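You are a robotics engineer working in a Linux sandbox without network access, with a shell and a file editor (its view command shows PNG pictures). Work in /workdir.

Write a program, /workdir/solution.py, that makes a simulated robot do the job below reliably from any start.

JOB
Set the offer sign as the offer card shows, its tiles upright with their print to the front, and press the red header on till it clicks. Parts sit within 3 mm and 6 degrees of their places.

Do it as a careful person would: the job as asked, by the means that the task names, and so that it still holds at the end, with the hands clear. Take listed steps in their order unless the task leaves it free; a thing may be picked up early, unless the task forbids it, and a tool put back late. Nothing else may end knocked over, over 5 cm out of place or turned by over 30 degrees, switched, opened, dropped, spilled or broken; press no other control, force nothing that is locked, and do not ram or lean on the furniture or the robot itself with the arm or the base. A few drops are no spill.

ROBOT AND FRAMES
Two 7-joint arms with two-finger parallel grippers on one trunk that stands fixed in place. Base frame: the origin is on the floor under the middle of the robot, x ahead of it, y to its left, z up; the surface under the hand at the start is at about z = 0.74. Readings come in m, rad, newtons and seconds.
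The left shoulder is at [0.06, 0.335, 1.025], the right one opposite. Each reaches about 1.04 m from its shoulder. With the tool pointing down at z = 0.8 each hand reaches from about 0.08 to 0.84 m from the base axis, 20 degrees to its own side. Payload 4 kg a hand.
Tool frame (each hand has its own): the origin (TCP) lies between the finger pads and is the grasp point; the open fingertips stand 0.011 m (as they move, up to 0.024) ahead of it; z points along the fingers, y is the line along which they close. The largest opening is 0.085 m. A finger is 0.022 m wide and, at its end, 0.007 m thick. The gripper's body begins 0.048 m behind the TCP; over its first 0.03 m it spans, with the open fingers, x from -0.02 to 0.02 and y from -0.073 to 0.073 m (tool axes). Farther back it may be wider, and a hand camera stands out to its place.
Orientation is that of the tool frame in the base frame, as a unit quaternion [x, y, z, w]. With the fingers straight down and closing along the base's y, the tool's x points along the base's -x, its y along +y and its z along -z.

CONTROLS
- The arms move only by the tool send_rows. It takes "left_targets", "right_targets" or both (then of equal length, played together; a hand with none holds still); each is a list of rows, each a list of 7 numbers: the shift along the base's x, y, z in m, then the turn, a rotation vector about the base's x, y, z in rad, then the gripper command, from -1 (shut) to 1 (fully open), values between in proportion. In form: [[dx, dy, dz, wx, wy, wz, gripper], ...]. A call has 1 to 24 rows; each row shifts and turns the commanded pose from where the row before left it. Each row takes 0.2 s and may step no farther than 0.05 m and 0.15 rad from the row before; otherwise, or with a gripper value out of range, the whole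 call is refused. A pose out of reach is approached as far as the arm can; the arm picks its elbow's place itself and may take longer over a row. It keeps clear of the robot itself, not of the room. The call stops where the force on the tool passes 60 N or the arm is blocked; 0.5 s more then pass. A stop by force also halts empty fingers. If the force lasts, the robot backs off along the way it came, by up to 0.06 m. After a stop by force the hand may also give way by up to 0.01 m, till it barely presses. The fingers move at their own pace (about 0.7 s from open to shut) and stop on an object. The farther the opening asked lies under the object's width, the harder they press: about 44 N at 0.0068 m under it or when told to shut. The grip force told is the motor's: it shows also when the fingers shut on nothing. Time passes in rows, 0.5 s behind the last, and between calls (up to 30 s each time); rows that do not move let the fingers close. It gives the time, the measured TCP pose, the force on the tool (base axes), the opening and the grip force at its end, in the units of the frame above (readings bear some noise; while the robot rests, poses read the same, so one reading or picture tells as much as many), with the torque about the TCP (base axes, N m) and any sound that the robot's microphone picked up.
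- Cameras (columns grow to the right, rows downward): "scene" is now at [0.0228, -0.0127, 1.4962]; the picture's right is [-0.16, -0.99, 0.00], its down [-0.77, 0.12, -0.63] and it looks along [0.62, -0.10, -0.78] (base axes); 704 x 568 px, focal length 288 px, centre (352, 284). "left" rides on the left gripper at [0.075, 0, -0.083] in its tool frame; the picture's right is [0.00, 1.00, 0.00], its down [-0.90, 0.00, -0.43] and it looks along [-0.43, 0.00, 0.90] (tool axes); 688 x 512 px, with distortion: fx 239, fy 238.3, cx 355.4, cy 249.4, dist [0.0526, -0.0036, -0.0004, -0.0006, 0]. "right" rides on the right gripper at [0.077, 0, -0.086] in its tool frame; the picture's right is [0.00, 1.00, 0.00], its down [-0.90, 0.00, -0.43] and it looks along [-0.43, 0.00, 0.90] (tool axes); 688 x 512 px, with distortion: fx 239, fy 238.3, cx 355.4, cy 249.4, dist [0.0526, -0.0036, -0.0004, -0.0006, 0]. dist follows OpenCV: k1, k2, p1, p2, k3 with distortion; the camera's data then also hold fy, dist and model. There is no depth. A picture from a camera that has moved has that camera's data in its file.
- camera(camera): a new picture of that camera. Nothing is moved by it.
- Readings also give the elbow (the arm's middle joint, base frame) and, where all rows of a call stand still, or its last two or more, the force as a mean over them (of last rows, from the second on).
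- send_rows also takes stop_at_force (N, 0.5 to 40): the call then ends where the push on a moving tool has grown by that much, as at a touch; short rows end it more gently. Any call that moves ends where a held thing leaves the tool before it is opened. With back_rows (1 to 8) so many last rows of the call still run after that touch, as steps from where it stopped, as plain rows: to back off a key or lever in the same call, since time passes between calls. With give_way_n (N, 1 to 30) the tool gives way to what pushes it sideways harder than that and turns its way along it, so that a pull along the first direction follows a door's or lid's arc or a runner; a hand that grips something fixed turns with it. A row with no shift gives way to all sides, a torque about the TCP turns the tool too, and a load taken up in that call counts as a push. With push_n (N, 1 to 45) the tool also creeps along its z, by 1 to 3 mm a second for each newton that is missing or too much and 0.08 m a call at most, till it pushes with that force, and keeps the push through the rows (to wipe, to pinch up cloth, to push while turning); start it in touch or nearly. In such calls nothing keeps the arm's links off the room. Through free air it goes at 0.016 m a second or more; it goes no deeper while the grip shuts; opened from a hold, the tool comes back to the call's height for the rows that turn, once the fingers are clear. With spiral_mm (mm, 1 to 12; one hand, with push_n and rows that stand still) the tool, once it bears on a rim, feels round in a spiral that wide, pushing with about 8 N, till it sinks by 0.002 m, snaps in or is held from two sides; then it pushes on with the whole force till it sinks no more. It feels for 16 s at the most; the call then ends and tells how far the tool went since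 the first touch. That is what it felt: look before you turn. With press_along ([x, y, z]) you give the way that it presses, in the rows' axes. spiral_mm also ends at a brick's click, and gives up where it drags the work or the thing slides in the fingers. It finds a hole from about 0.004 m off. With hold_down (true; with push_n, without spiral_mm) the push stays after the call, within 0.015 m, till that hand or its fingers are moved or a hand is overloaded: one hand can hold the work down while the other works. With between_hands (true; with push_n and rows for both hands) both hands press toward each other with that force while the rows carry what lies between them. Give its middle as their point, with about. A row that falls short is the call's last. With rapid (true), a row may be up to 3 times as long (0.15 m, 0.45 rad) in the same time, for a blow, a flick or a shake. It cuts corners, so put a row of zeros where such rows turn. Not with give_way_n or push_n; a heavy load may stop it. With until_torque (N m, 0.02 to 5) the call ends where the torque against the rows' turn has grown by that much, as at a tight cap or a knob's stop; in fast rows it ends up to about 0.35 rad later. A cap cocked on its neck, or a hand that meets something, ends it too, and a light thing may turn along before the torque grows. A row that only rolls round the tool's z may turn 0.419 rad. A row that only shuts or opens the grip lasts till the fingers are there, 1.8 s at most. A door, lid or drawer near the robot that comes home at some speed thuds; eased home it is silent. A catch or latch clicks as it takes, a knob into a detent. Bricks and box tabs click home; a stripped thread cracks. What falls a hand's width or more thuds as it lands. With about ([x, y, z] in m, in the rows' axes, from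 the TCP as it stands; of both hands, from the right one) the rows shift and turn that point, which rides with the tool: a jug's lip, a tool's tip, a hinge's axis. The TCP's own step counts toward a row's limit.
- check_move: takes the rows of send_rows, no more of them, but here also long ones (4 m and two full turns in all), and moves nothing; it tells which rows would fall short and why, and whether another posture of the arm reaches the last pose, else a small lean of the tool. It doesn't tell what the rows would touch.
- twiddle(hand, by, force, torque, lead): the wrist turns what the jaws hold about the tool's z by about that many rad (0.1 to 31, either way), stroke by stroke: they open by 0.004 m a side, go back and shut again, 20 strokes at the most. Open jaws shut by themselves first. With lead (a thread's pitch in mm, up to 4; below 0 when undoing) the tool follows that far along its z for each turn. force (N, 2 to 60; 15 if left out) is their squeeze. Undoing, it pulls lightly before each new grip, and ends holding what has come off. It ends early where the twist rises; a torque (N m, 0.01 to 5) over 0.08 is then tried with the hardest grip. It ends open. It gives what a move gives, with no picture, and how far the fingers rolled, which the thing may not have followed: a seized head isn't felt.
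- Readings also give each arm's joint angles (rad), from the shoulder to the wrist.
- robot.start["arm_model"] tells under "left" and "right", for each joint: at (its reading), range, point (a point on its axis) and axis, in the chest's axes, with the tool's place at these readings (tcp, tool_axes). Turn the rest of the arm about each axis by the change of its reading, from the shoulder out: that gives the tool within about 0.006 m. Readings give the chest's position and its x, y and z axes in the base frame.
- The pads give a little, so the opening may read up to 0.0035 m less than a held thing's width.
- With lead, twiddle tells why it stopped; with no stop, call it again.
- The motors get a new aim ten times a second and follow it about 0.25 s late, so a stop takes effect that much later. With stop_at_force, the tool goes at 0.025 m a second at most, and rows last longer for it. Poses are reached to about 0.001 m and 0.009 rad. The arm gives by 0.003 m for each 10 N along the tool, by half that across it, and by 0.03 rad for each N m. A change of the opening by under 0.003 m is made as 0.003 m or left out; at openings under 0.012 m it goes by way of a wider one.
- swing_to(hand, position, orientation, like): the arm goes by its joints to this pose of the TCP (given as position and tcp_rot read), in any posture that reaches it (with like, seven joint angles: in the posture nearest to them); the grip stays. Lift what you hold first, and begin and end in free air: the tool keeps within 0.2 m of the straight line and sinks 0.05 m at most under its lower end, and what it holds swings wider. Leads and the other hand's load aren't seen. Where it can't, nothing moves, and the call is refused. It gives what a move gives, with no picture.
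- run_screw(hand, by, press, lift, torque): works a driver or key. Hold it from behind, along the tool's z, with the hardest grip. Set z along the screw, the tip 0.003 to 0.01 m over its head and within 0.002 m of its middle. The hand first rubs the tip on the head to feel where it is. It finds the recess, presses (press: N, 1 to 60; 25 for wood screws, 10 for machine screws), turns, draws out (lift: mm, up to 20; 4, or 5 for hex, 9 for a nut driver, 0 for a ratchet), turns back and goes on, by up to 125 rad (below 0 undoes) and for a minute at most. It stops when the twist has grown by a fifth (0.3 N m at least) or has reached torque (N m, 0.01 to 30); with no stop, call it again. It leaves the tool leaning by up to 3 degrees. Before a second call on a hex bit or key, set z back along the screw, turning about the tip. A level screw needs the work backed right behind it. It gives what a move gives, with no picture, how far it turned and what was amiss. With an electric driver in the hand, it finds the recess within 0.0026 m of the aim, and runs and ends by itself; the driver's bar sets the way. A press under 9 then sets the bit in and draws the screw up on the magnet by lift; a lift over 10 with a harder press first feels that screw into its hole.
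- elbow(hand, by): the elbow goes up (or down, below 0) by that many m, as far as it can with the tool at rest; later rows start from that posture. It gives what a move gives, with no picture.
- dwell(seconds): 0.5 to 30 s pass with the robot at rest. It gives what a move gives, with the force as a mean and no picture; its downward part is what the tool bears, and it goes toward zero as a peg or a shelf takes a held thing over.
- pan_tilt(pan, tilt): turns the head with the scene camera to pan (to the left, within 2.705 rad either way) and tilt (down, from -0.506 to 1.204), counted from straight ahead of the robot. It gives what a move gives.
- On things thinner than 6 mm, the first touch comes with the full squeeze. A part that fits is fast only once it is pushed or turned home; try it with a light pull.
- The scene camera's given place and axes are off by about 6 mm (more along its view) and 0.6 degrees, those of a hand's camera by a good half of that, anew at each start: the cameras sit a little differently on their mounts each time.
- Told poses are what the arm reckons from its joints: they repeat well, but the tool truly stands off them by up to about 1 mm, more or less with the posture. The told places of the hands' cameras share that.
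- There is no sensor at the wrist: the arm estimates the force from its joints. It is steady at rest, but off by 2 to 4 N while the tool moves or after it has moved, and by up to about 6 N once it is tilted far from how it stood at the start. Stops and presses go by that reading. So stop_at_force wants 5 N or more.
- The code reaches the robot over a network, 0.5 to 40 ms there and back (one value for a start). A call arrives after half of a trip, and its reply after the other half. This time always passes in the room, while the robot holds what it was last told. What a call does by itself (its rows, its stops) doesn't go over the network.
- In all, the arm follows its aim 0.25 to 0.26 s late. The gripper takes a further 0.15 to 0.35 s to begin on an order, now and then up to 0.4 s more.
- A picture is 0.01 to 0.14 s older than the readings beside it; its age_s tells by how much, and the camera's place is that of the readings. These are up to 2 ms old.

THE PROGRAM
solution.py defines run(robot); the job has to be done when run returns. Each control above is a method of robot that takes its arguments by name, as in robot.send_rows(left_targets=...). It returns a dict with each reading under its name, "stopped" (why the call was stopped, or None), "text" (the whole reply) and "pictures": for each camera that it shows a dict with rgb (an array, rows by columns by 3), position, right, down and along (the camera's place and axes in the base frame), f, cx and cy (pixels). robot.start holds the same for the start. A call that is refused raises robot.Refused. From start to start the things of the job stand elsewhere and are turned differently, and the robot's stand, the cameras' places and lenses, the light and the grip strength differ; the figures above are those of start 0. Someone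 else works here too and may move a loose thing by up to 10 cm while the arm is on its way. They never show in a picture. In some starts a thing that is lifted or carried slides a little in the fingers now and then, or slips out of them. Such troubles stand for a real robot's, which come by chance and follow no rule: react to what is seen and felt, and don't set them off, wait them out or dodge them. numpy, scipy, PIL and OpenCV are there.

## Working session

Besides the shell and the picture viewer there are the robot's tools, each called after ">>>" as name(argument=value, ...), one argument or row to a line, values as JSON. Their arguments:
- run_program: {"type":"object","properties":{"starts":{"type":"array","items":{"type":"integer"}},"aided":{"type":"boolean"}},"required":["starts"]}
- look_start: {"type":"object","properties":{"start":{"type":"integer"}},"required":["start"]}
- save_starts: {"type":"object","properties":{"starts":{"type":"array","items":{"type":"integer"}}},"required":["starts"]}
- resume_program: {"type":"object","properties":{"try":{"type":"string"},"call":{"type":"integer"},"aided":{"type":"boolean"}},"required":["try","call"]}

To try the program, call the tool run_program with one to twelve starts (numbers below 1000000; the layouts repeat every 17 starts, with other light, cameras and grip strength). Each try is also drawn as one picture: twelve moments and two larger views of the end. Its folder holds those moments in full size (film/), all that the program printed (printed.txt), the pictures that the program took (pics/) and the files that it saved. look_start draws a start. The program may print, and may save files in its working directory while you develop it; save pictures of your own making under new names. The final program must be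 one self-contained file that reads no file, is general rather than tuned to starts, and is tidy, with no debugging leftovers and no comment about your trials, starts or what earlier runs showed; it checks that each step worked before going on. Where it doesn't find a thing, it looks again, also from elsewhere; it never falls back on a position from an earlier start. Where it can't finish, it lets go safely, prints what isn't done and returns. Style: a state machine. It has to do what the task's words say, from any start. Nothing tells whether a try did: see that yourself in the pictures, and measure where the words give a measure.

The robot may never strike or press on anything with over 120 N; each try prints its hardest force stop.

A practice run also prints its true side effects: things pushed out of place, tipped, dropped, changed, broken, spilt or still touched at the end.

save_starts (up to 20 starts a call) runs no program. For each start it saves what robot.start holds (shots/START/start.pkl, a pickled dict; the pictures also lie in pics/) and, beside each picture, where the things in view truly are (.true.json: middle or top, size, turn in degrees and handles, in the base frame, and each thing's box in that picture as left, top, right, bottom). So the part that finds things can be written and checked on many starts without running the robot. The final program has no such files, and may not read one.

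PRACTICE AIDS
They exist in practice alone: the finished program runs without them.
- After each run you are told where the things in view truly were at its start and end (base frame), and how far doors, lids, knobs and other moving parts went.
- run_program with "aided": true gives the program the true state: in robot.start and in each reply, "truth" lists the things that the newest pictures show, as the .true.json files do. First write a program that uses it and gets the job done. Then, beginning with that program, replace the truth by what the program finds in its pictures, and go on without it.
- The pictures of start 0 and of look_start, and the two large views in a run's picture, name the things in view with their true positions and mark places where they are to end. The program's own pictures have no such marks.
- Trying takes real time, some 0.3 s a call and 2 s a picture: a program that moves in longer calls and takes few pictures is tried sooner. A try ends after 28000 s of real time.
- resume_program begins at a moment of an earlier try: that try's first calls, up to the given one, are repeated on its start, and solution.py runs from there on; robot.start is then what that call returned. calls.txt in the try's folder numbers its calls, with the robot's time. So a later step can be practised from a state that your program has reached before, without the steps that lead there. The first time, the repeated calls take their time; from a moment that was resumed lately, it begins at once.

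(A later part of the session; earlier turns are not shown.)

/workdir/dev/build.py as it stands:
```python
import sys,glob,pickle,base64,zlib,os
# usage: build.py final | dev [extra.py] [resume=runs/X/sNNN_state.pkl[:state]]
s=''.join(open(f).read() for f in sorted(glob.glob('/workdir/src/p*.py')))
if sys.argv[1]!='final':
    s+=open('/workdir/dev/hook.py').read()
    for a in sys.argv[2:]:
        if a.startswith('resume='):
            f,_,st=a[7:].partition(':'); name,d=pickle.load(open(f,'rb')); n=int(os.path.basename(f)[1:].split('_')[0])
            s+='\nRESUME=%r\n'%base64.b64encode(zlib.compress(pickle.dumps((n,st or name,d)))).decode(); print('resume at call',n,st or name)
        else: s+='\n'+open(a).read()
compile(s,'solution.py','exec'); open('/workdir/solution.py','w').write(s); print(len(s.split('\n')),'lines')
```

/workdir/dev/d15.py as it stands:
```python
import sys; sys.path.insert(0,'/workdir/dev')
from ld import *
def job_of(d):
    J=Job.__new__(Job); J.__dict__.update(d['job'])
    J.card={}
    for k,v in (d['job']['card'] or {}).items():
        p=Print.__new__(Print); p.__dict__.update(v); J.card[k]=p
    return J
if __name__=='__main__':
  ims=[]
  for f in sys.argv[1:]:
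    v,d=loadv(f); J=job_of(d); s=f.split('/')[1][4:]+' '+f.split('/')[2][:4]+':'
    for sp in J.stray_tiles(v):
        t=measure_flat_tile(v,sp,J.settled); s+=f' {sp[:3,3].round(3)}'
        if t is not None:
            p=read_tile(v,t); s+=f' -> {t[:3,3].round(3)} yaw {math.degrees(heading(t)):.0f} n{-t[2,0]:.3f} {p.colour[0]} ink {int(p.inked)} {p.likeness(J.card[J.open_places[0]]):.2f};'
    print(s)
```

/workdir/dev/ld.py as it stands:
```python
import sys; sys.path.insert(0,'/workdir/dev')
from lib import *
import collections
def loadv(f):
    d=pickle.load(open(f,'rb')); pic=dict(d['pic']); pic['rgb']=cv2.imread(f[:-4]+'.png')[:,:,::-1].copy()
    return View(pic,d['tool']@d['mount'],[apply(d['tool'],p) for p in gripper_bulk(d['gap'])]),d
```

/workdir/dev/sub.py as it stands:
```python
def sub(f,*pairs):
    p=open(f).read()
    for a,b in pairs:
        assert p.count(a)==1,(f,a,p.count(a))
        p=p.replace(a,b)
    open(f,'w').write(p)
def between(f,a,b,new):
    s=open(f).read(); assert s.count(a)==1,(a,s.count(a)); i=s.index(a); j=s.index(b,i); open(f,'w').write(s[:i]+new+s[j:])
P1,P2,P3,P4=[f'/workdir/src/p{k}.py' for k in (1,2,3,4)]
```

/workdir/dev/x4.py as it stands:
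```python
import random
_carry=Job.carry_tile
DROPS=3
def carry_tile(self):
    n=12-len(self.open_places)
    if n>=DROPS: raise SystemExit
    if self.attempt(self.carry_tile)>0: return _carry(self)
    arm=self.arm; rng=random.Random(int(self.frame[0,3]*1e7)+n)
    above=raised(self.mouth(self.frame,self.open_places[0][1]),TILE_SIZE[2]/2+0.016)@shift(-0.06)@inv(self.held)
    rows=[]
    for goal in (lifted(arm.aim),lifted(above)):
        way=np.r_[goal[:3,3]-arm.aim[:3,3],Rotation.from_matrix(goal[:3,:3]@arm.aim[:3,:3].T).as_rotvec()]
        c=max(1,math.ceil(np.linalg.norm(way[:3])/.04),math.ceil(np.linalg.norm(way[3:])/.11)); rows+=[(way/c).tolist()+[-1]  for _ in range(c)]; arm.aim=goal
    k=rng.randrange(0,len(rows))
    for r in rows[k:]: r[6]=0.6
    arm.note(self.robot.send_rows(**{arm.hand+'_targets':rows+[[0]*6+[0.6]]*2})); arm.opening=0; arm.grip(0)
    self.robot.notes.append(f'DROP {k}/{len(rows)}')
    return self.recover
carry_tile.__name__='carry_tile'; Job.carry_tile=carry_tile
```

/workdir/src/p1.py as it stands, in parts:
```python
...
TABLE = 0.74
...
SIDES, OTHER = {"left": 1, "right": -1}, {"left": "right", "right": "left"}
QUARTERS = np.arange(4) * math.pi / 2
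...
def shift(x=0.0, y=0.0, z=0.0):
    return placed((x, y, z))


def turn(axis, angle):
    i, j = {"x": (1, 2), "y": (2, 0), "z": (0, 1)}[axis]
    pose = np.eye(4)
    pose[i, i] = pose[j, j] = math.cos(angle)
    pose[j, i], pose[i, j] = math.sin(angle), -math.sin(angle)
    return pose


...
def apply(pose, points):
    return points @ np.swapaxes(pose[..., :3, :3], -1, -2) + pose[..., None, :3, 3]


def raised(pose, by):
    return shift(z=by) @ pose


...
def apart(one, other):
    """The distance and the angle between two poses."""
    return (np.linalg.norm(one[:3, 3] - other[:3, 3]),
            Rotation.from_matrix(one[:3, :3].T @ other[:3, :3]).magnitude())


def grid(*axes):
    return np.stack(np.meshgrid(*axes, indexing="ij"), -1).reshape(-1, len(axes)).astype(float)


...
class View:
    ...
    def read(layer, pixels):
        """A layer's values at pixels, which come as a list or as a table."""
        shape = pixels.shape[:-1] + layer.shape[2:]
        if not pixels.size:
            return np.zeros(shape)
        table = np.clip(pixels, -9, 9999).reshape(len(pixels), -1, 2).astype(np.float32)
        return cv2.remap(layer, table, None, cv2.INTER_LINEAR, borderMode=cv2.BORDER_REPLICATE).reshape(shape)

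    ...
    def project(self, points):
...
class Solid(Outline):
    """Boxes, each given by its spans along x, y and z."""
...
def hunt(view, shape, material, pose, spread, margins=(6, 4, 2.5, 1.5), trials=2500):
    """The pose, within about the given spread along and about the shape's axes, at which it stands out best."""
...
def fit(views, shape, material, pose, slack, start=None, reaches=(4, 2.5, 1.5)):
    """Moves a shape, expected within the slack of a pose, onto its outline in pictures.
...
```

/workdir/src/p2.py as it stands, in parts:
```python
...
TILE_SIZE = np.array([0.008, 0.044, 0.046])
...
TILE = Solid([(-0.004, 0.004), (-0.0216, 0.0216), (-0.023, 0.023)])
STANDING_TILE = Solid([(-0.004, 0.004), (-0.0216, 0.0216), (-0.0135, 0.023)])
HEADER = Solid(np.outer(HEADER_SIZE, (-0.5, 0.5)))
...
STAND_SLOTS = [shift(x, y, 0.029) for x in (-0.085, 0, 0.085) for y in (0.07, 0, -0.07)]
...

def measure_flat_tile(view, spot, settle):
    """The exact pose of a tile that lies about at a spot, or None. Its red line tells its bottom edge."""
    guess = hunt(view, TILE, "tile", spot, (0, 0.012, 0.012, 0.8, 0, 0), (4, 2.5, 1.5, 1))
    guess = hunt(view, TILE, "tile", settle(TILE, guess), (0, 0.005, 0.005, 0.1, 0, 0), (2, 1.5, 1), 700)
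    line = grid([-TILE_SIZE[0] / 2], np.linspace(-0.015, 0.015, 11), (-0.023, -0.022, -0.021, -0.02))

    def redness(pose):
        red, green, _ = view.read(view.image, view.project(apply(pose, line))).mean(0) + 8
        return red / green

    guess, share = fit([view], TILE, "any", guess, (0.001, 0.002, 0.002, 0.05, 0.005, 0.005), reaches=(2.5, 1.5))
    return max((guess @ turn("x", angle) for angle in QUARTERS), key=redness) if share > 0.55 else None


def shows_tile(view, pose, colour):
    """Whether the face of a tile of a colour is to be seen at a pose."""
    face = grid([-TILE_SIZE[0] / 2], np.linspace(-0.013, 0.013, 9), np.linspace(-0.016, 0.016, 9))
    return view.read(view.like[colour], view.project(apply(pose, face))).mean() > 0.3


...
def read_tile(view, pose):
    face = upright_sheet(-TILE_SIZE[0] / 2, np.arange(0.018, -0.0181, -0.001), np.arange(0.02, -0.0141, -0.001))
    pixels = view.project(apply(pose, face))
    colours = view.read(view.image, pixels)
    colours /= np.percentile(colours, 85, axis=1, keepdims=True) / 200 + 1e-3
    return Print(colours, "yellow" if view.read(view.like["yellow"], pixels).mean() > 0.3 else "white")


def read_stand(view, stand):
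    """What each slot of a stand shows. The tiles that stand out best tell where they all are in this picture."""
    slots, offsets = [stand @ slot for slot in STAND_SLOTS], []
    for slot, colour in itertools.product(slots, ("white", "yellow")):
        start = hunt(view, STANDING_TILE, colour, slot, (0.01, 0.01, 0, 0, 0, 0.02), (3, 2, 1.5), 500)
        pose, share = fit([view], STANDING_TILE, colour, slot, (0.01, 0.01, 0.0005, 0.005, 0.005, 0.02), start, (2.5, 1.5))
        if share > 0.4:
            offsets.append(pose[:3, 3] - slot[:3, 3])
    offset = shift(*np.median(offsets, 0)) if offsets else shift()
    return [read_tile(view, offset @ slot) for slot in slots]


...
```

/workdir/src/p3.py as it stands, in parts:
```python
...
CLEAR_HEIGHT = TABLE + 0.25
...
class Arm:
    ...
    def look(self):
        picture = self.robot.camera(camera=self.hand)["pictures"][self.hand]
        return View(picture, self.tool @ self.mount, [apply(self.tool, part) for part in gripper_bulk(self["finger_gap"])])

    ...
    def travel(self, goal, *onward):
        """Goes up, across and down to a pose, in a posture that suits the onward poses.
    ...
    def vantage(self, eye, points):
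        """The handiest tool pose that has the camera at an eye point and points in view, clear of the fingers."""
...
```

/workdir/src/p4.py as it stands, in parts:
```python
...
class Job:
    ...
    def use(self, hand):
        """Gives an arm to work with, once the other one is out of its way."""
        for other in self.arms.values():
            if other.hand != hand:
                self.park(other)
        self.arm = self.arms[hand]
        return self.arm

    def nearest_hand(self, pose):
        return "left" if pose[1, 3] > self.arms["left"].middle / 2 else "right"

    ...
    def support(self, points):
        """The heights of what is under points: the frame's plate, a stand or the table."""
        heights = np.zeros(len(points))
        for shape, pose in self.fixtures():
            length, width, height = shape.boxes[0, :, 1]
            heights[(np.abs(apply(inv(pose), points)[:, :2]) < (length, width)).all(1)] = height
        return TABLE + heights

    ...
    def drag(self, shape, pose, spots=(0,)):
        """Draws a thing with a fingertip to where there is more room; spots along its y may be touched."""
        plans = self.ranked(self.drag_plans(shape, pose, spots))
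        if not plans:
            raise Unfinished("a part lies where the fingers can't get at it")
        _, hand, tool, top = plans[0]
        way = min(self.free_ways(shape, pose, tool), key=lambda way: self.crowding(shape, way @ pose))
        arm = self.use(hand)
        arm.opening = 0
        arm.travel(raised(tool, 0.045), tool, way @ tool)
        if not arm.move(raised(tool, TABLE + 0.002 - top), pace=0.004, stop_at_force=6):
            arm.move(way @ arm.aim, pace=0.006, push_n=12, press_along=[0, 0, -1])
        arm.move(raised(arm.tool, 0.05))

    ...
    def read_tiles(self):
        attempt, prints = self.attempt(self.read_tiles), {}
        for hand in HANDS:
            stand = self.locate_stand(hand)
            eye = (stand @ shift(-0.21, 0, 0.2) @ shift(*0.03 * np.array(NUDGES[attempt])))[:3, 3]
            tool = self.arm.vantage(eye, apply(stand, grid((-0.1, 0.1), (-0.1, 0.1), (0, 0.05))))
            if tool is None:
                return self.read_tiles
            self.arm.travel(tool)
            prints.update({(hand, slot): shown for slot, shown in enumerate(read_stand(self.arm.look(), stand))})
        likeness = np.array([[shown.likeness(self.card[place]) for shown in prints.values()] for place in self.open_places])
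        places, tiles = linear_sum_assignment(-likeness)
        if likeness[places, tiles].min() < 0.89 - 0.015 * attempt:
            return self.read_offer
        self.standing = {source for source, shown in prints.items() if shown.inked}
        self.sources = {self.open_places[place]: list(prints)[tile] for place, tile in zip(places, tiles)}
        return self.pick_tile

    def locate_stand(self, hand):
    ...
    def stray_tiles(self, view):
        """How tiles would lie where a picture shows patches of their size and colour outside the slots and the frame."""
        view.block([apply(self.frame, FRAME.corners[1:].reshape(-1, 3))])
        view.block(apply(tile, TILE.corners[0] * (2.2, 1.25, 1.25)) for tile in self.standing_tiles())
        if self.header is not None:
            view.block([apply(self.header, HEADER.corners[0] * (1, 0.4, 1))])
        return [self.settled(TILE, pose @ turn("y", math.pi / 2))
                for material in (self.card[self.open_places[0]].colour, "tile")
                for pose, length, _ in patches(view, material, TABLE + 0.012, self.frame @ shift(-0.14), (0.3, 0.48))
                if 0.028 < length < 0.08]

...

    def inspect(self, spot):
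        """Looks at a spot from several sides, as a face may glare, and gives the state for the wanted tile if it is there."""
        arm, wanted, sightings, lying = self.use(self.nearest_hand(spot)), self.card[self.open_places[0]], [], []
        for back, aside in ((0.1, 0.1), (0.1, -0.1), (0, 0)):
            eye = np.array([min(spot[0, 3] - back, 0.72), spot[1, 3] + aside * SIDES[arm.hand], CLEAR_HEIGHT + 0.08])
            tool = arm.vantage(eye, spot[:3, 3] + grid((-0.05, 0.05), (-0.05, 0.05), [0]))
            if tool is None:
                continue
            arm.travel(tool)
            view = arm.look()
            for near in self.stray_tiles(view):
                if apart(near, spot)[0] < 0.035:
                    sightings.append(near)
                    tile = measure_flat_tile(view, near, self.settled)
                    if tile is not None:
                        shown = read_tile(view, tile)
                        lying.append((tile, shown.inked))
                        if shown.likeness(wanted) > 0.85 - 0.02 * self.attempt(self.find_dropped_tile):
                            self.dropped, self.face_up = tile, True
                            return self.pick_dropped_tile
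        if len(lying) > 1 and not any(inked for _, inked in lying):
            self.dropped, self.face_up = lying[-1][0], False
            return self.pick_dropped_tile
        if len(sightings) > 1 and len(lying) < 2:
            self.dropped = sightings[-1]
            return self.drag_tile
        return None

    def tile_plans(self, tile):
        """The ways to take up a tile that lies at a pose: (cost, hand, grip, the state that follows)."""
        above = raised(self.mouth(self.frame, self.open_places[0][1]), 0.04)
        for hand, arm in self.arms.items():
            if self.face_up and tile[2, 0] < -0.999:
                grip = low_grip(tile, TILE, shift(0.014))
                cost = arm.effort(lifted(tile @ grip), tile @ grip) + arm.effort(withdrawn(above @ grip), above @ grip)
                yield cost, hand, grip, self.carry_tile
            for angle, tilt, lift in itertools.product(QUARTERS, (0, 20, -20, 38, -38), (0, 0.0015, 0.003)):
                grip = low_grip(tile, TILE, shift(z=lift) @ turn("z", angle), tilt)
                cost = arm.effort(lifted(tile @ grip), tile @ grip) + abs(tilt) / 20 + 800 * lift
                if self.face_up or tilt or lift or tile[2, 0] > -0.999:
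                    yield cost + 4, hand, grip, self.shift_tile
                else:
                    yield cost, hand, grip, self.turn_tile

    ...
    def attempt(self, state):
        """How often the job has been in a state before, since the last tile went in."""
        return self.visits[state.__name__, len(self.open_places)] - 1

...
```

View /workdir/pics/a.png

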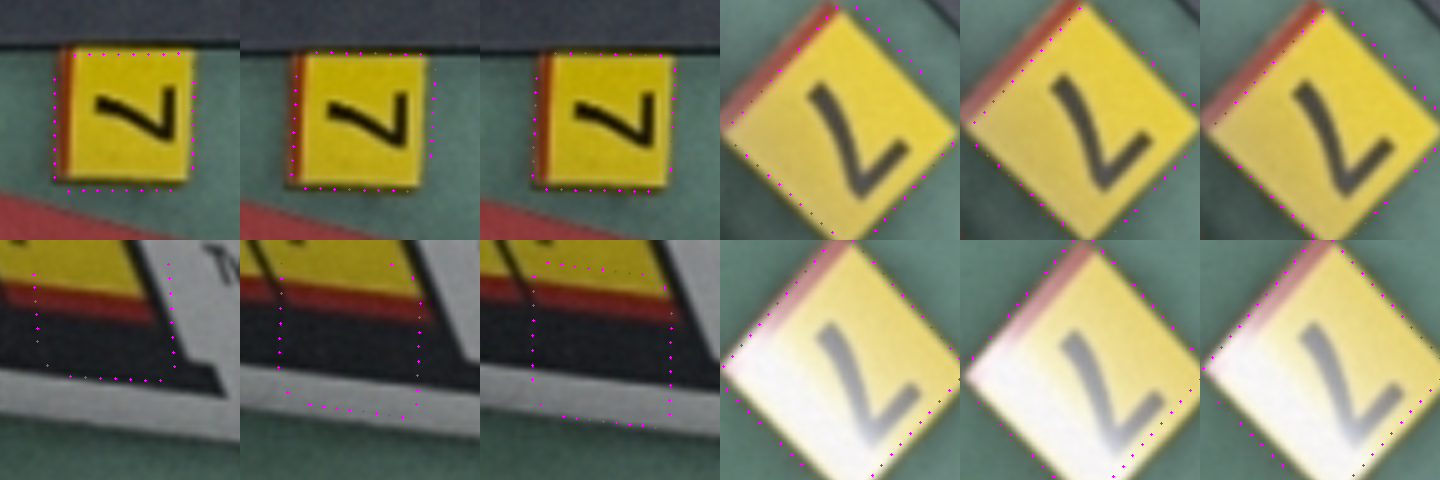

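```bash
cd /workdir && cat > /tmp/e6.py <<'E'
import sys,re; sys.path.insert(0,'/workdir/dev')
from sub import *
between(P2,'def measure_flat_tile','def shows_tile','''def measure_flat_tile(view, spot, settle):
    """The exact pose of a tile that lies about at a spot, or None. Its red line tells its bottom edge."""
    face = hunt(view, TILE_FACE, "tile", spot, (0, 0.012, 0.012, 0.8, 0, 0), (4, 3, 2, 2))
    face = hunt(view, TILE_FACE, "tile", settle(TILE, face), (0, 0.005, 0.005, 0.1, 0, 0), (2, 2, 1.5), 700)
    line = grid([-TILE_SIZE[0] / 2], np.linspace(-0.015, 0.015, 11), (-0.024, -0.023, -0.022))
    sides = [face @ turn("x", angle) for angle in QUARTERS]
    red, green, _ = np.transpose([view.read(view.image, view.project(apply(side, line))).mean(0) + 8 for side in sides])
    lined = np.max(red / green) > 1.12 * np.median(red / green)
    guesses = [sides[np.argmax(red / green)] @ shift(z=-0.002)] if lined else sides[:2]
    pose, share = max((fit([view], TILE, "any", guess, (0.001, 0.0015, 0.0015, 0.04, 0.005, 0.005), reaches=(2.5, 1.5))
                       for guess in guesses), key=lambda found: found[1])
    return pose if share > 0.5 else None


''')
sub(P2,('STANDING_TILE = ','TILE_FACE = Solid([(-0.004, -0.0035), (-0.0215, 0.0215), (-0.0215, 0.0215)])\nSTANDING_TILE = '))
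sub(P4,('self.frame @ shift(-0.14), (0.3, 0.48))','self.frame @ shift(-0.17), (0.27, 0.48))'),
('raised(tool, TABLE + 0.002 - top), pace','raised(tool, self.support(pose[None, :3, 3])[0] + 0.003 - top), pace'))
E
python3 /tmp/e6.py; python3 dev/d15.py $(ls runs/019_start0/v*find_dropped*.pkl | head -3) $(ls runs/019_start1/v*find_dropped*.pkl | head -26) $(ls runs/019_start2/v*find_dropped*.pkl | head -6) | sed -E 's/\[ ?/[/g; s/  +/ /g' | cut -c1-210
```

```text
start0 v085: [0.605 -0.02 0.748] -> [0.607 -0.021 0.748] yaw 80 n0.985 w ink 1 0.00;
start0 v088: [0.611 -0.036 0.748] -> [0.608 -0.02 0.748] yaw -10 n0.982 y ink 1 0.97; [0.615 -0.008 0.749] -> [0.608 -0.02 0.748] yaw -9 n0.979 y ink 1 0.97; [0.607 -0.021 0.748] -> [0.608 -0.02 0.748] yaw -9 n
start0 v093: [0.605 -0.019 0.748] -> [0.604 -0.019 0.748] yaw -10 n0.982 y ink 1 0.98; [0.606 -0.019 0.748] -> [0.604 -0.019 0.748] yaw -10 n0.982 y ink 1 0.98;
start1 v052: [0.658 -0.441 0.76 ] -> [0.654 -0.436 0.76 ] yaw -55 n1.000 y ink 1 0.66; [0.66 -0.443 0.76 ] -> [0.654 -0.436 0.76 ] yaw -56 n1.000 y ink 1 0.66;
start1 v055: [0.654 -0.435 0.76 ] -> [0.654 -0.436 0.761] yaw 125 n1.000 y ink 1 0.94; [0.61 -0.361 0.76 ] [0.653 -0.431 0.76 ] -> [0.654 -0.437 0.761] yaw 125 n1.000 y ink 1 0.94;
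start1 v108: [0.631 0.029 0.75 ] -> [0.631 0.031 0.751] yaw -77 n1.000 y ink 1 0.97; [0.631 0.029 0.75 ] -> [0.631 0.031 0.751] yaw -77 n1.000 y ink 1 0.97;
start1 v111: [0.631 0.028 0.75 ] -> [0.629 0.03 0.751] yaw -77 n1.000 y ink 1 0.98; [0.63 0.028 0.75 ] -> [0.629 0.03 0.751] yaw -77 n1.000 y ink 1 0.98;
start1 v121: [0.613 -0.024 0.748] -> [0.614 -0.023 0.748] yaw -91 n0.978 w ink 1 0.00;
start1 v124: [0.612 -0.023 0.748] -> [0.615 -0.023 0.749] yaw -90 n0.972 w ink 1 0.00;
start1 v127: [0.612 -0.025 0.748] -> [0.614 -0.024 0.748] yaw -90 n0.975 y ink 1 0.97; [0.498 0.151 0.76 ] [0.535 0.115 0.76 ] -> [0.526 0.127 0.76 ] yaw -112 n1.000 w ink 1 0.00; [0.613 -0.027 0.748] -> [0.614
start1 v132: [0.612 -0.026 0.748] -> [0.613 -0.023 0.749] yaw -90 n0.979 y ink 1 0.97; [0.613 -0.026 0.748] -> [0.613 -0.023 0.749] yaw -90 n0.975 y ink 1 0.97;
start1 v144: [0.605 -0.031 0.747] -> [0.606 -0.031 0.748] yaw -91 n0.987 w ink 1 0.00;
start1 v147: [0.619 -0.033 0.749] -> [0.607 -0.034 0.747] yaw -89 n0.985 w ink 1 0.00; [0.604 -0.031 0.747] -> [0.607 -0.034 0.748] yaw -89 n0.985 w ink 1 0.00;
start1 v152: [0.604 -0.033 0.747] -> [0.605 -0.031 0.748] yaw -90 n0.985 y ink 1 0.97; [0.605 -0.034 0.747] -> [0.605 -0.031 0.747] yaw -90 n0.985 y ink 1 0.97;
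start1 v164: [0.594 -0.034 0.744] -> [0.596 -0.034 0.744] yaw -92 n1.000 y ink 1 0.97; [0.594 -0.035 0.744] -> [0.596 -0.033 0.744] yaw -91 n1.000 y ink 1 0.97;
start1 v169: [0.599 -0.037 0.744] -> [0.597 -0.034 0.744] yaw -92 n1.000 y ink 1 0.97; [0.596 -0.036 0.744] -> [0.597 -0.034 0.744] yaw -92 n1.000 y ink 1 0.97;
start1 v181: [0.578 -0.073 0.744] -> [0.581 -0.073 0.744] yaw -92 n1.000 y ink 1 0.97; [0.579 -0.071 0.744] -> [0.581 -0.073 0.744] yaw -92 n1.000 y ink 1 0.97;
start1 v186: [0.583 -0.077 0.744] -> [0.581 -0.074 0.744] yaw -92 n1.000 y ink 1 0.97; [0.58 -0.075 0.744] -> [0.581 -0.074 0.744] yaw -92 n1.000 y ink 1 0.97;
start1 v206: [0.416 -0.059 0.744] -> [0.417 -0.062 0.744] yaw -90 n1.000 w ink 1 0.00;
start1 v209: [0.416 -0.06 0.744] -> [0.417 -0.065 0.744] yaw -89 n1.000 w ink 1 0.00;
start1 v212: [0.404 -0.059 0.744] -> [0.417 -0.059 0.744] yaw -90 n1.000 y ink 1 0.97; [0.418 -0.061 0.744] -> [0.417 -0.059 0.744] yaw -89 n1.000 y ink 1 0.97; [0.497 0.15 0.76 ] [0.534 0.118 0.76 ] -> [0.536 
start1 v217: [0.431 -0.06 0.744] -> [0.417 -0.06 0.743] yaw -90 n1.000 w ink 1 0.00; [0.415 -0.06 0.744] -> [0.417 -0.06 0.743] yaw -90 n1.000 w ink 1 0.00;
start1 v229: [0.406 -0.034 0.744] -> [0.406 -0.037 0.744] yaw -90 n1.000 w ink 1 0.00;
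start1 v232: [0.406 -0.036 0.744] -> [0.406 -0.036 0.744] yaw -91 n1.000 w ink 1 0.00;
start1 v235: [0.406 -0.036 0.744] -> [0.406 -0.034 0.744] yaw -89 n1.000 y ink 1 0.97; [0.407 -0.036 0.744] -> [0.406 -0.034 0.744] yaw -90 n1.000 y ink 1 0.97; [0.496 0.155 0.76 ] [0.537 0.119 0.76 ] -> [0.538
start1 v240: [0.405 -0.037 0.744] -> [0.406 -0.036 0.744] yaw -90 n1.000 w ink 1 0.00;
start1 v244: [0.409 -0.038 0.744] -> [0.406 -0.036 0.744] yaw -90 n1.000 y ink 1 0.97; [0.407 -0.039 0.744] -> [0.406 -0.036 0.744] yaw -90 n1.000 y ink 1 0.97;
start1 v247: [0.405 -0.036 0.744] -> [0.406 -0.036 0.743] yaw -90 n1.000 w ink 1 0.00;
start1 v251: [0.407 -0.037 0.744] -> [0.406 -0.035 0.744] yaw -90 n1.000 y ink 1 0.96; [0.407 -0.038 0.744] -> [0.406 -0.035 0.744] yaw -90 n1.000 y ink 1 0.96;
start2 v051: [0.521 -0.402 0.76 ] -> [0.519 -0.395 0.76 ] yaw 9 n1.000 w ink 1 0.00;
start2 v054: [0.528 -0.406 0.76 ] -> [0.518 -0.394 0.76 ] yaw 10 n1.000 y ink 1 0.94; [0.524 -0.402 0.76 ] -> [0.518 -0.394 0.76 ] yaw 10 n1.000 y ink 1 0.95;
start2 v057: [0.587 -0.156 0.744] [0.634 -0.312 0.76 ]
start2 v062: [0.519 -0.404 0.76 ] -> [0.518 -0.396 0.76 ] yaw 9 n1.000 y ink 1 0.96; [0.522 -0.405 0.76 ] -> [0.518 -0.396 0.76 ] yaw 9 n1.000 y ink 1 0.96; [0.587 -0.141 0.744] -> [0.578 -0.153 0.744] yaw -99 
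start2 v068:
start2 v074: [0.593 -0.137 0.744]
```

```bash
cd /workdir && cat > dev/d18.py <<'E'
import sys; sys.path.insert(0,'/workdir/dev')
from d15 import *
fs=sorted(glob.glob('runs/01[169]_*/v*read_tiles*.pkl'))
import itertools as it
for run,g in it.groupby(fs,key=lambda f:f.split('/')[1]):
    g=list(g); s=run
    for f in g[1:4:2]:
        v,d=loadv(f); stand=d['job']['stands'][d['hand']]
        slots, offsets = [stand @ slot for slot in STAND_SLOTS], []
        for slot, colour in itertools.product(slots, ("white", "yellow")):
            start = hunt(v, STANDING_TILE, colour, slot, (0.01, 0.01, 0, 0, 0, 0.02), (3, 2, 1.5), 500)
            pose, share = fit([v], STANDING_TILE, colour, slot, (0.01, 0.01, 0.0005, 0.005, 0.005, 0.02), start, (2.5, 1.5))
            if share > 0.4: offsets.append(pose[:3, 3] - slot[:3, 3])
        o=shift(*np.median(offsets, 0))
        s+=' | '+' '.join('%2d'%(99*fit([v], STANDING_TILE, "any", o@sl, (0.001, 0.001, 0.0005, 0.003, 0.003, 0.01), reaches=(2, 1.5))[1]) for sl in slots)
    print(s)
for f in ['019_start0/v085','019_start0/v088','019_start0/v093','019_start1/v052','019_start1/v055','019_start1/v108','019_start1/v121','019_start1/v144','019_start1/v164','019_start1/v212','019_start1/v251','019_start2/v054','019_start2/v062']:
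    v,d=loadv(glob.glob('runs/'+f+'*.pkl')[0]); J=job_of(d); t=measure_flat_tile(v,J.stray_tiles(v)[0],J.settled)
    line = grid([-TILE_SIZE[0] / 2], np.linspace(-0.015, 0.015, 11), (-0.022, -0.021, -0.02))
    r,g,_=np.transpose([v.read(v.image, v.project(apply(t@turn('x',a), line))).mean(0) + 8 for a in QUARTERS]); print(f,(r/g).round(2))
E
python3 dev/d18.py
```

```text
011_start2 | 93 92 94 92 90 92 77 49 41 | 90 97 63 96 92 89 32 81 36
011_start4 | 91 97 69 88 92 92 82 40 35 | 87 83 65 92 99 92 30 84 35
011_start5 | 96 97 91 83 92 86 79 34 41 | 88 94 80 96 99 81 33 84 33
011_start6 | 97 99 85 96 94 92 78 34 67 | 94 85 66 99 99 92 33 87 33
011_start7 | 91 62 82 55 86 86 77 55 44 | 76 99 67 92 96 92 49 81 33
011_start9 | 87 81 84 79 90 92 79 46 41 | 94 92 63 94 94 90 31 81 31
016_start10 | 88 99 90 92 90 94 90 40 55 | 84 95 66 92 88 86 39 81 33
016_start20 | 90 97 93 81 92 90 77 37 49 | 84 99 63 90 90 88 33 87 33
016_start25 | 87 95 93 86 92 75 67 46 42 | 88 99 63 83 90 88 31 84 33
016_start28 | 72 99 67 86 92 77 79 46 50 | 96 91 66 99 99 88 33 78 38
016_start29 | 82 97 91 83 94 90 79 43 49 | 94 99 66 94 99 92 31 78 33
016_start30 | 90 84 82 83 92 92 79 43 33 | 91 99 64 86 92 90 39 81 38
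016_start31 | 94 99 85 83 92 94 74 55 66 | 91 99 66 99 94 90 41 81 41
016_start32 | 87 94 72 96 99 71 77 37 35 | 75 94 66 99 99 90 30 96 30
016_start33 | 80 90 90 86 92 81 76 46 46 | 77 99 77 92 96 94 27 96 30
019_start0 | 94 99 68 96 96 81 90 46 44 | 96 99 64 96 99 92 33 81 33
019_start1 | 92 62 78 52 71 96 88 46 38 | 76 95 79 96 99 86 33 84 30
019_start2 | 91 78 93 88 94 92 82 46 33 | 88 99 67 94 92 89 34 81 34
019_start0/v085 [0.99 1.13 1.02 1.06]
019_start0/v088 [1.25 1.03 1.06 1.04]
019_start0/v093 [1.92 1.11 1.13 1.11]
019_start1/v052 [1.12 1.13 1.74 1.1 ]
019_start1/v055 [1.73 1.11 1.11 1.13]
019_start1/v108 [1.89 1.1  1.11 1.11]
019_start1/v121 [1.08 1.   1.   1.04]
019_start1/v144 [1.22 1.06 1.01 0.99]
019_start1/v164 [1.89 1.11 1.06 1.1 ]
019_start1/v212 [1.4  1.04 1.05 1.03]
019_start1/v251 [1.53 1.09 1.09 1.03]
019_start2/v054 [1.61 1.04 1.03 0.99]
019_start2/v062 [1.65 1.05 1.   0.98]
```

```bash
cd /workdir && cat > /tmp/e7.py <<'E'
import sys,re; sys.path.insert(0,'/workdir/dev')
from sub import *
between(P2,'def measure_flat_tile','def shows_tile','''def measure_flat_tile(view, spot, settle):
    """The exact pose of a tile that lies about at a spot, or None; which edge is its bottom is left open."""
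    face = hunt(view, TILE_FACE, "tile", spot, (0, 0.012, 0.012, 0.8, 0, 0), (4, 3, 2, 2))
    face = hunt(view, TILE_FACE, "tile", settle(TILE, face), (0, 0.005, 0.005, 0.1, 0, 0), (2, 2, 1.5), 700)
    fits = [fit([view], TILE, "any", face @ turn("x", angle) @ shift(z=-0.0015),
                (0.001, 0.0015, 0.0015, 0.04, 0.005, 0.005), reaches=(2.5, 1.5)) for angle in QUARTERS]
    pose, share = max(fits, key=lambda found: found[1])
    return pose if share > 0.55 else None


def orient_tile(view, pose):
    """Tells a lying tile's bottom edge by its red line; None if that isn't seen."""
    line = grid([-TILE_SIZE[0] / 2], np.linspace(-0.015, 0.015, 11), (-0.022, -0.021, -0.02))
    turned = pose @ np.array([turn("x", angle) for angle in QUARTERS])
    red, green, _ = view.read(view.image, view.project(apply(turned, line))).mean(1).T + 8
    second, first = np.argsort(red / green)[-2:]
    return turned[first] if red[first] / green[first] > 1.2 * red[second] / green[second] else None


''')
sub(P2,('''"""What each slot of a stand shows. The tiles that stand out best tell where they all are in this picture."""''',
'''"""What each slot of a stand shows, and which slots are filled. The clearest tiles tell where all are in this picture."""'''),
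('''    offset = shift(*np.median(offsets, 0)) if offsets else shift()
    return [read_tile(view, offset @ slot) for slot in slots]
''','''    slots = (shift(*np.median(offsets, 0)) if offsets else shift()) @ np.array(slots)
    shares = [fit([view], STANDING_TILE, "any", slot, (0.001, 0.001, 0.0005, 0.003, 0.003, 0.01), reaches=(2, 1.5))[1]
              for slot in slots]
    return [read_tile(view, slot) for slot in slots], np.flatnonzero(np.array(shares) > 0.51)
'''))
sub(P4,('attempt, prints = self.attempt(self.read_tiles), {}','attempt, prints, self.standing = self.attempt(self.read_tiles), {}, set()'),
('''            prints.update({(hand, slot): shown for slot, shown in enumerate(read_stand(self.arm.look(), stand))})
''','''            shown, filled = read_stand(self.arm.look(), stand)
            prints.update(zip(itertools.product([hand], range(len(shown))), shown))
            self.standing.update(itertools.product([hand], filled.tolist()))
'''),
('''        self.standing = {source for source, shown in prints.items() if shown.inked}
''',''),
('''for place, tile in zip(places, tiles)}
''','''for place, tile in zip(places, tiles)}
        self.standing.update(self.sources.values())
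'''))
between(P4,'    def inspect','    def tile_plans','''    def close_looks(self, spot):
        """Pictures of a spot from several sides, as a tile's face may glare in some."""
        arm = self.use(self.nearest_hand(spot))
        for back, aside in ((0.1, 0.1), (0.1, -0.1), (0, 0), (0.16, 0)):
            eye = np.array([min(spot[0, 3] - back, 0.72), spot[1, 3] + aside * SIDES[arm.hand], CLEAR_HEIGHT + 0.08])
            tool = arm.vantage(eye, spot[:3, 3] + grid((-0.05, 0.05), (-0.05, 0.05), [0]))
            if tool is not None:
                arm.travel(tool)
                yield arm.look()

    def inspect(self, spot):
        """The state that deals with the wanted tile if that may be what lies at a spot, else None."""
        sightings, blank, printed = [], [], 0
        for view in self.close_looks(spot):
            near = min(self.stray_tiles(view), key=lambda near: apart(near, spot)[0], default=None)
            if near is None or apart(near, spot)[0] > 0.035:
                continue
            sightings.append(near)
            tile = measure_flat_tile(view, near, self.settled)
            upright = None if tile is None else orient_tile(view, tile)
            if upright is not None:
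                likeness = read_tile(view, upright).likeness(self.card[self.open_places[0]])
                if likeness > 0.87 - 0.02 * self.attempt(self.find_dropped_tile):
                    self.dropped, self.face_up = upright, True
                    return self.pick_dropped_tile
                printed += 1
            elif tile is not None and not read_tile(view, tile).inked:
                blank.append(tile)
        if len(blank) > 1 and not printed:
            self.dropped, self.face_up = blank[-1], False
            return self.pick_dropped_tile
        if len(sightings) > 2 and printed < 2:
            self.dropped = sightings[-1]
            return self.drag_tile
        return None

''')
sub('/workdir/dev/x4.py',('DROPS=3','DROPS=4'),('rng.randrange(0,len(rows))','rng.randrange(1,len(rows))'))
E
python3 /tmp/e7.py; python3 dev/build.py dev dev/x4.py
```

```text
1603 lines
```

>>> run_program(
  starts=[0,1,2,4],
)

```text
start 0: the program ran to its end; ended at 203 s after 101 calls; force stops 0; side effects: none; picture: runs/021_start0/film.png
truly, at the start (base frame, m): letter n tile middle [0.535, 0.218, 0.769], turned -65.0 degrees; figure seven tile middle [0.565, 0.155, 0.769], turned -65.0 degrees; letter s tile middle [0.595, 0.092, 0.769], turned -65.0 degrees; stroke tile middle [0.612, 0.255, 0.769], turned -65.0 degrees; letter d tile middle [0.672, 0.128, 0.769], turned -65.0 degrees; letter l tile middle [0.688, 0.291, 0.769], turned -65.0 degrees; letter p tile middle [0.557, -0.287, 0.769], turned -114.0 degrees; letter y tile middle [0.528, -0.351, 0.769], turned -114.0 degrees; rupee tile middle [0.499, -0.414, 0.769], turned -114.0 degrees; letter i tile middle [0.634, -0.322, 0.769], turned -114.0 degrees; figure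 nine tile middle [0.605, -0.386, 0.769], turned -114.0 degrees; letter o tile middle [0.576, -0.449, 0.769], turned -114.0 degrees; red sign header middle [0.505, -0.072, 0.759], turned -63.0 degrees; figure six tile middle [0.642, 0.192, 0.769], turned -65.0 degrees; tile stand middle [0.642, 0.192, 0.748], turned -65.0 degrees; tile stand middle [0.605, -0.386, 0.748], turned -114.0 degrees
truly, at the end (base frame, m): letter n tile middle [0.535, 0.218, 0.769], turned -65.0 degrees; figure seven tile middle [0.565, 0.155, 0.769], turned -65.0 degrees; letter s tile middle [0.595, 0.092, 0.769], turned -65.0 degrees; stroke tile middle [0.612, 0.255, 0.769], turned -65.0 degrees; letter d tile middle [0.672, 0.128, 0.769], turned -65.0 degrees; letter l tile middle [0.688, 0.291, 0.769], turned -65.0 degrees; letter p tile middle [0.557, -0.287, 0.769], turned -114.0 degrees; letter y tile middle [0.528, -0.35, 0.769], turned -114.0 degrees; rupee tile middle [0.516, -0.405, 0.76], turned -46.0 degrees; letter i tile middle [0.634, -0.322, 0.769], turned -114.0 degrees; figure nine tile middle [0.605, -0.386, 0.769], turned -114.0 degrees; letter o tile middle [0.576, -0.449, 0.769], turned -114.0 degrees; red sign header middle [0.505, -0.072, 0.759], turned -63.0 degrees; figure six tile middle [0.642, 0.192, 0.769], turned -65.0 degrees; tile stand middle [0.605, -0.386, 0.748], turned -114.0 degrees; tile stand middle [0.642, 0.192, 0.748], turned -65.0 degrees
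Not done: the step 'pick_tile' keeps failing; 12 tiles are missing and the header isn't on.
t 203.3 calls 101 elb 0.3139 cpu 6 DROP 2/15; #39 REC; find_; find_; find_; find_; find_; find_; find_

start 1: the program ran to its end; ended at 249 s after 124 calls; force stops 0; side effects: none; picture: runs/021_start1/film.png
truly, at the start (base frame, m): letter n tile middle [0.5, 0.3, 0.769], turned -114.0 degrees; figure seven tile middle [0.472, 0.236, 0.769], turned -114.0 degrees; letter s tile middle [0.443, 0.172, 0.769], turned -114.0 degrees; stroke tile middle [0.578, 0.265, 0.769], turned -114.0 degrees; letter d tile middle [0.521, 0.138, 0.769], turned -114.0 degrees; letter l tile middle [0.655, 0.231, 0.769], turned -114.0 degrees; letter p tile middle [0.568, -0.312, 0.769], turned -65.0 degrees; letter y tile middle [0.598, -0.376, 0.769], turned -65.0 degrees; rupee tile middle [0.627, -0.439, 0.769], turned -65.0 degrees; letter i tile middle [0.645, -0.276, 0.769], turned -65.0 degrees; figure nine tile middle [0.675, -0.34, 0.769], turned -65.0 degrees; letter o tile middle [0.704, -0.403, 0.769], turned -65.0 degrees; red sign header middle [0.525, -0.063, 0.759], turned -105.0 degrees; figure six tile middle [0.549, 0.201, 0.769], turned -114.0 degrees; tile stand middle [0.549, 0.201, 0.748], turned -114.0 degrees
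truly, at the end (base frame, m): letter n tile middle [0.5, 0.3, 0.769], turned -114.0 degrees; figure seven tile middle [0.472, 0.236, 0.769], turned -114.0 degrees; letter s tile middle [0.443, 0.172, 0.769], turned -114.0 degrees; stroke tile middle [0.578, 0.265, 0.769], turned -114.0 degrees; letter d tile middle [0.521, 0.138, 0.769], turned -114.0 degrees; letter l tile middle [0.655, 0.231, 0.769], turned -114.0 degrees; letter p tile middle [0.568, -0.312, 0.769], turned -65.0 degrees; letter y tile middle [0.598, -0.376, 0.769], turned -65.0 degrees; rupee tile middle [0.628, -0.44, 0.773], turned -65.0 degrees; letter i tile middle [0.645, -0.276, 0.769], turned -65.0 degrees; figure nine tile middle [0.675, -0.34, 0.769], turned -65.0 degrees; letter o tile middle [0.704, -0.403, 0.769], turned -65.0 degrees; red sign header middle [0.525, -0.063, 0.759], turned -105.0 degrees; figure six tile middle [0.549, 0.201, 0.769], turned -114.0 degrees; tile stand middle [0.549, 0.201, 0.748], turned -114.0 degrees; red bumper middle [0.57, -0.59, 0.751], turned -90.0 degrees
Not done: the step 'pick_tile' keeps failing; 12 tiles are missing and the header isn't on.
t 248.9 calls 124 elb 0.3169 cpu 6 #38 carry_tile: thud; DROP 1/17; #39 REC; find_; find_; find_; find_; find_; find_; find_

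start 2: the program ran to its end; ended at 834 s after 426 calls; force stops 0; side effects: offer o is still touched; picture: runs/021_start2/film.png
truly, at the start (base frame, m): letter n tile middle [0.553, 0.241, 0.769], turned -72.0 degrees; figure seven tile middle [0.574, 0.174, 0.769], turned -72.0 degrees; letter s tile middle [0.596, 0.108, 0.769], turned -72.0 degrees; stroke tile middle [0.633, 0.267, 0.769], turned -72.0 degrees; letter d tile middle [0.677, 0.134, 0.769], turned -72.0 degrees; letter l tile middle [0.714, 0.293, 0.769], turned -72.0 degrees; letter p tile middle [0.478, -0.258, 0.769], turned -85.0 degrees; letter y tile middle [0.484, -0.328, 0.769], turned -85.0 degrees; rupee tile middle [0.491, -0.398, 0.769], turned -85.0 degrees; letter i tile middle [0.563, -0.25, 0.769], turned -85.0 degrees; figure nine tile middle [0.569, -0.32, 0.769], turned -85.0 degrees; letter o tile middle [0.576, -0.39, 0.769], turned -85.0 degrees; red sign header middle [0.608, -0.063, 0.759], turned -103.0 degrees; tile stand middle [0.569, -0.32, 0.748], turned -85.0 degrees
truly, at the end (base frame, m): letter n tile middle [0.555, 0.242, 0.769], turned -72.0 degrees; figure seven tile middle [0.72, -0.034, 0.785], turned -91.0 degrees; letter s tile middle [0.596, 0.108, 0.769], turned -72.0 degrees; stroke tile middle [0.72, -0.137, 0.785], turned -90.0 degrees; letter d tile middle [0.677, 0.134, 0.769], turned -72.0 degrees; letter l tile middle [0.714, 0.293, 0.769], turned -72.0 degrees; letter p tile middle [0.478, -0.258, 0.769], turned -85.0 degrees; letter y tile middle [0.485, -0.328, 0.769], turned -85.0 degrees; rupee tile middle [0.72, 0.017, 0.785], turned -90.0 degrees; letter i tile middle [0.563, -0.25, 0.769], turned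 -85.0 degrees; figure nine tile middle [0.72, -0.086, 0.785], turned -90.0 degrees; letter o tile middle [0.576, -0.39, 0.794], turned -85.0 degrees; red sign header middle [0.608, -0.063, 0.759], turned -103.0 degrees; tile stand middle [0.569, -0.32, 0.748], turned -85.0 degrees; figure one tile middle [0.654, -0.312, 0.769], turned -85.0 degrees; red bumper middle [0.62, -0.59, 0.751], turned -90.0 degrees
t 833.5 calls 426 elb 0.437 cpu 16 #39 carry_tile: thud; DROP 3/17; #40 REC; #71 carry_tile: thud; DROP 4/11; #72 REC; pick; #123 turn_tile: the arm was ; #123 REC; turn; #124 recover: the arm was ; #124 REC; again recover/11; #130 recover: the force on; again recover/11; pick; #189 carry_tile: thud; DROP 4/12; #190 REC; pick; #258 refused; #267 insert_tile: the force on; #275 insert_tile: the force on; #299 carry_tile: thud; DROP 13/16; #300 REC; pick; drag; pick; shift; pick; #402 refused

start 4: the program ran to its end; ended at 1409 s after 849 calls; force stops 0; side effects: none; picture: runs/021_start4/film.png
truly, at the start (base frame, m): letter n tile middle [0.581, 0.329, 0.769], turned -98.0 degrees; figure seven tile middle [0.571, 0.26, 0.769], turned -98.0 degrees; letter s tile middle [0.562, 0.19, 0.769], turned -98.0 degrees; stroke tile middle [0.665, 0.317, 0.769], turned -98.0 degrees; letter d tile middle [0.646, 0.179, 0.769], turned -98.0 degrees; letter l tile middle [0.749, 0.306, 0.769], turned -98.0 degrees; letter p tile middle [0.593, -0.231, 0.769], turned -81.0 degrees; letter y tile middle [0.604, -0.3, 0.769], turned -81.0 degrees; rupee tile middle [0.614, -0.37, 0.769], turned -81.0 degrees; letter i tile middle [0.677, -0.218, 0.769], turned -81.0 degrees; figure nine tile middle [0.688, -0.287, 0.769], turned -81.0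 degrees; letter o tile middle [0.698, -0.357, 0.769], turned -81.0 degrees; red sign header middle [0.493, -0.023, 0.759], turned -125.0 degrees; figure six tile middle [0.656, 0.248, 0.769], turned -98.0 degrees; tile stand middle [0.656, 0.248, 0.748], turned -98.0 degrees
truly, at the end (base frame, m): letter n tile middle [0.581, 0.329, 0.769], turned -98.0 degrees; figure seven tile middle [0.67, 0.016, 0.785], turned -90.0 degrees; letter s tile middle [0.561, 0.191, 0.769], turned -97.0 degrees; stroke tile middle [0.653, 0.215, 0.811], turned -98.0 degrees; letter d tile middle [0.646, 0.178, 0.769], turned -98.0 degrees; letter l tile middle [0.749, 0.306, 0.769], turned -98.0 degrees; letter p tile middle [0.593, -0.231, 0.769], turned -81.0 degrees; letter y tile middle [0.604, -0.3, 0.769], turned -81.0 degrees; rupee tile middle [0.671, 0.067, 0.785], turned -90.0 degrees; letter i tile middle [0.677, -0.218, 0.769], turned -81.0 degrees; figure nine tile middle [0.67, -0.035, 0.785], turned -90.0 degrees; letter o tile middle [0.698, -0.357, 0.769], turned -81.0 degrees; red sign header middle [0.493, -0.023, 0.759], turned -125.0 degrees; figure six tile middle [0.656, 0.249, 0.769], turned -98.0 degrees; tile stand middle [0.656, 0.248, 0.748], turned -98.0 degrees; red bumper middle [0.57, -0.54, 0.751], turned -90.0 degrees
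Not done: the step 'pick_tile' keeps failing; 9 tiles are missing and the header isn't on.
t 1409.2 calls 849 elb 0.459 cpu 28 #38 carry_tile: thud; DROP 10/16; #39 REC; pick; turn; shift; pick; #131 refused; #156 carry_tile: thud; DROP 5/12; #157 REC; pick; #203 carry_tile: thud; DROP 7/12; #204 REC; drag; pick; turn; shift; pick; #330 carry_tile: thud; DROP 7/16; #331 REC; find_; find_; find_; find_; find_; find_; find_
```

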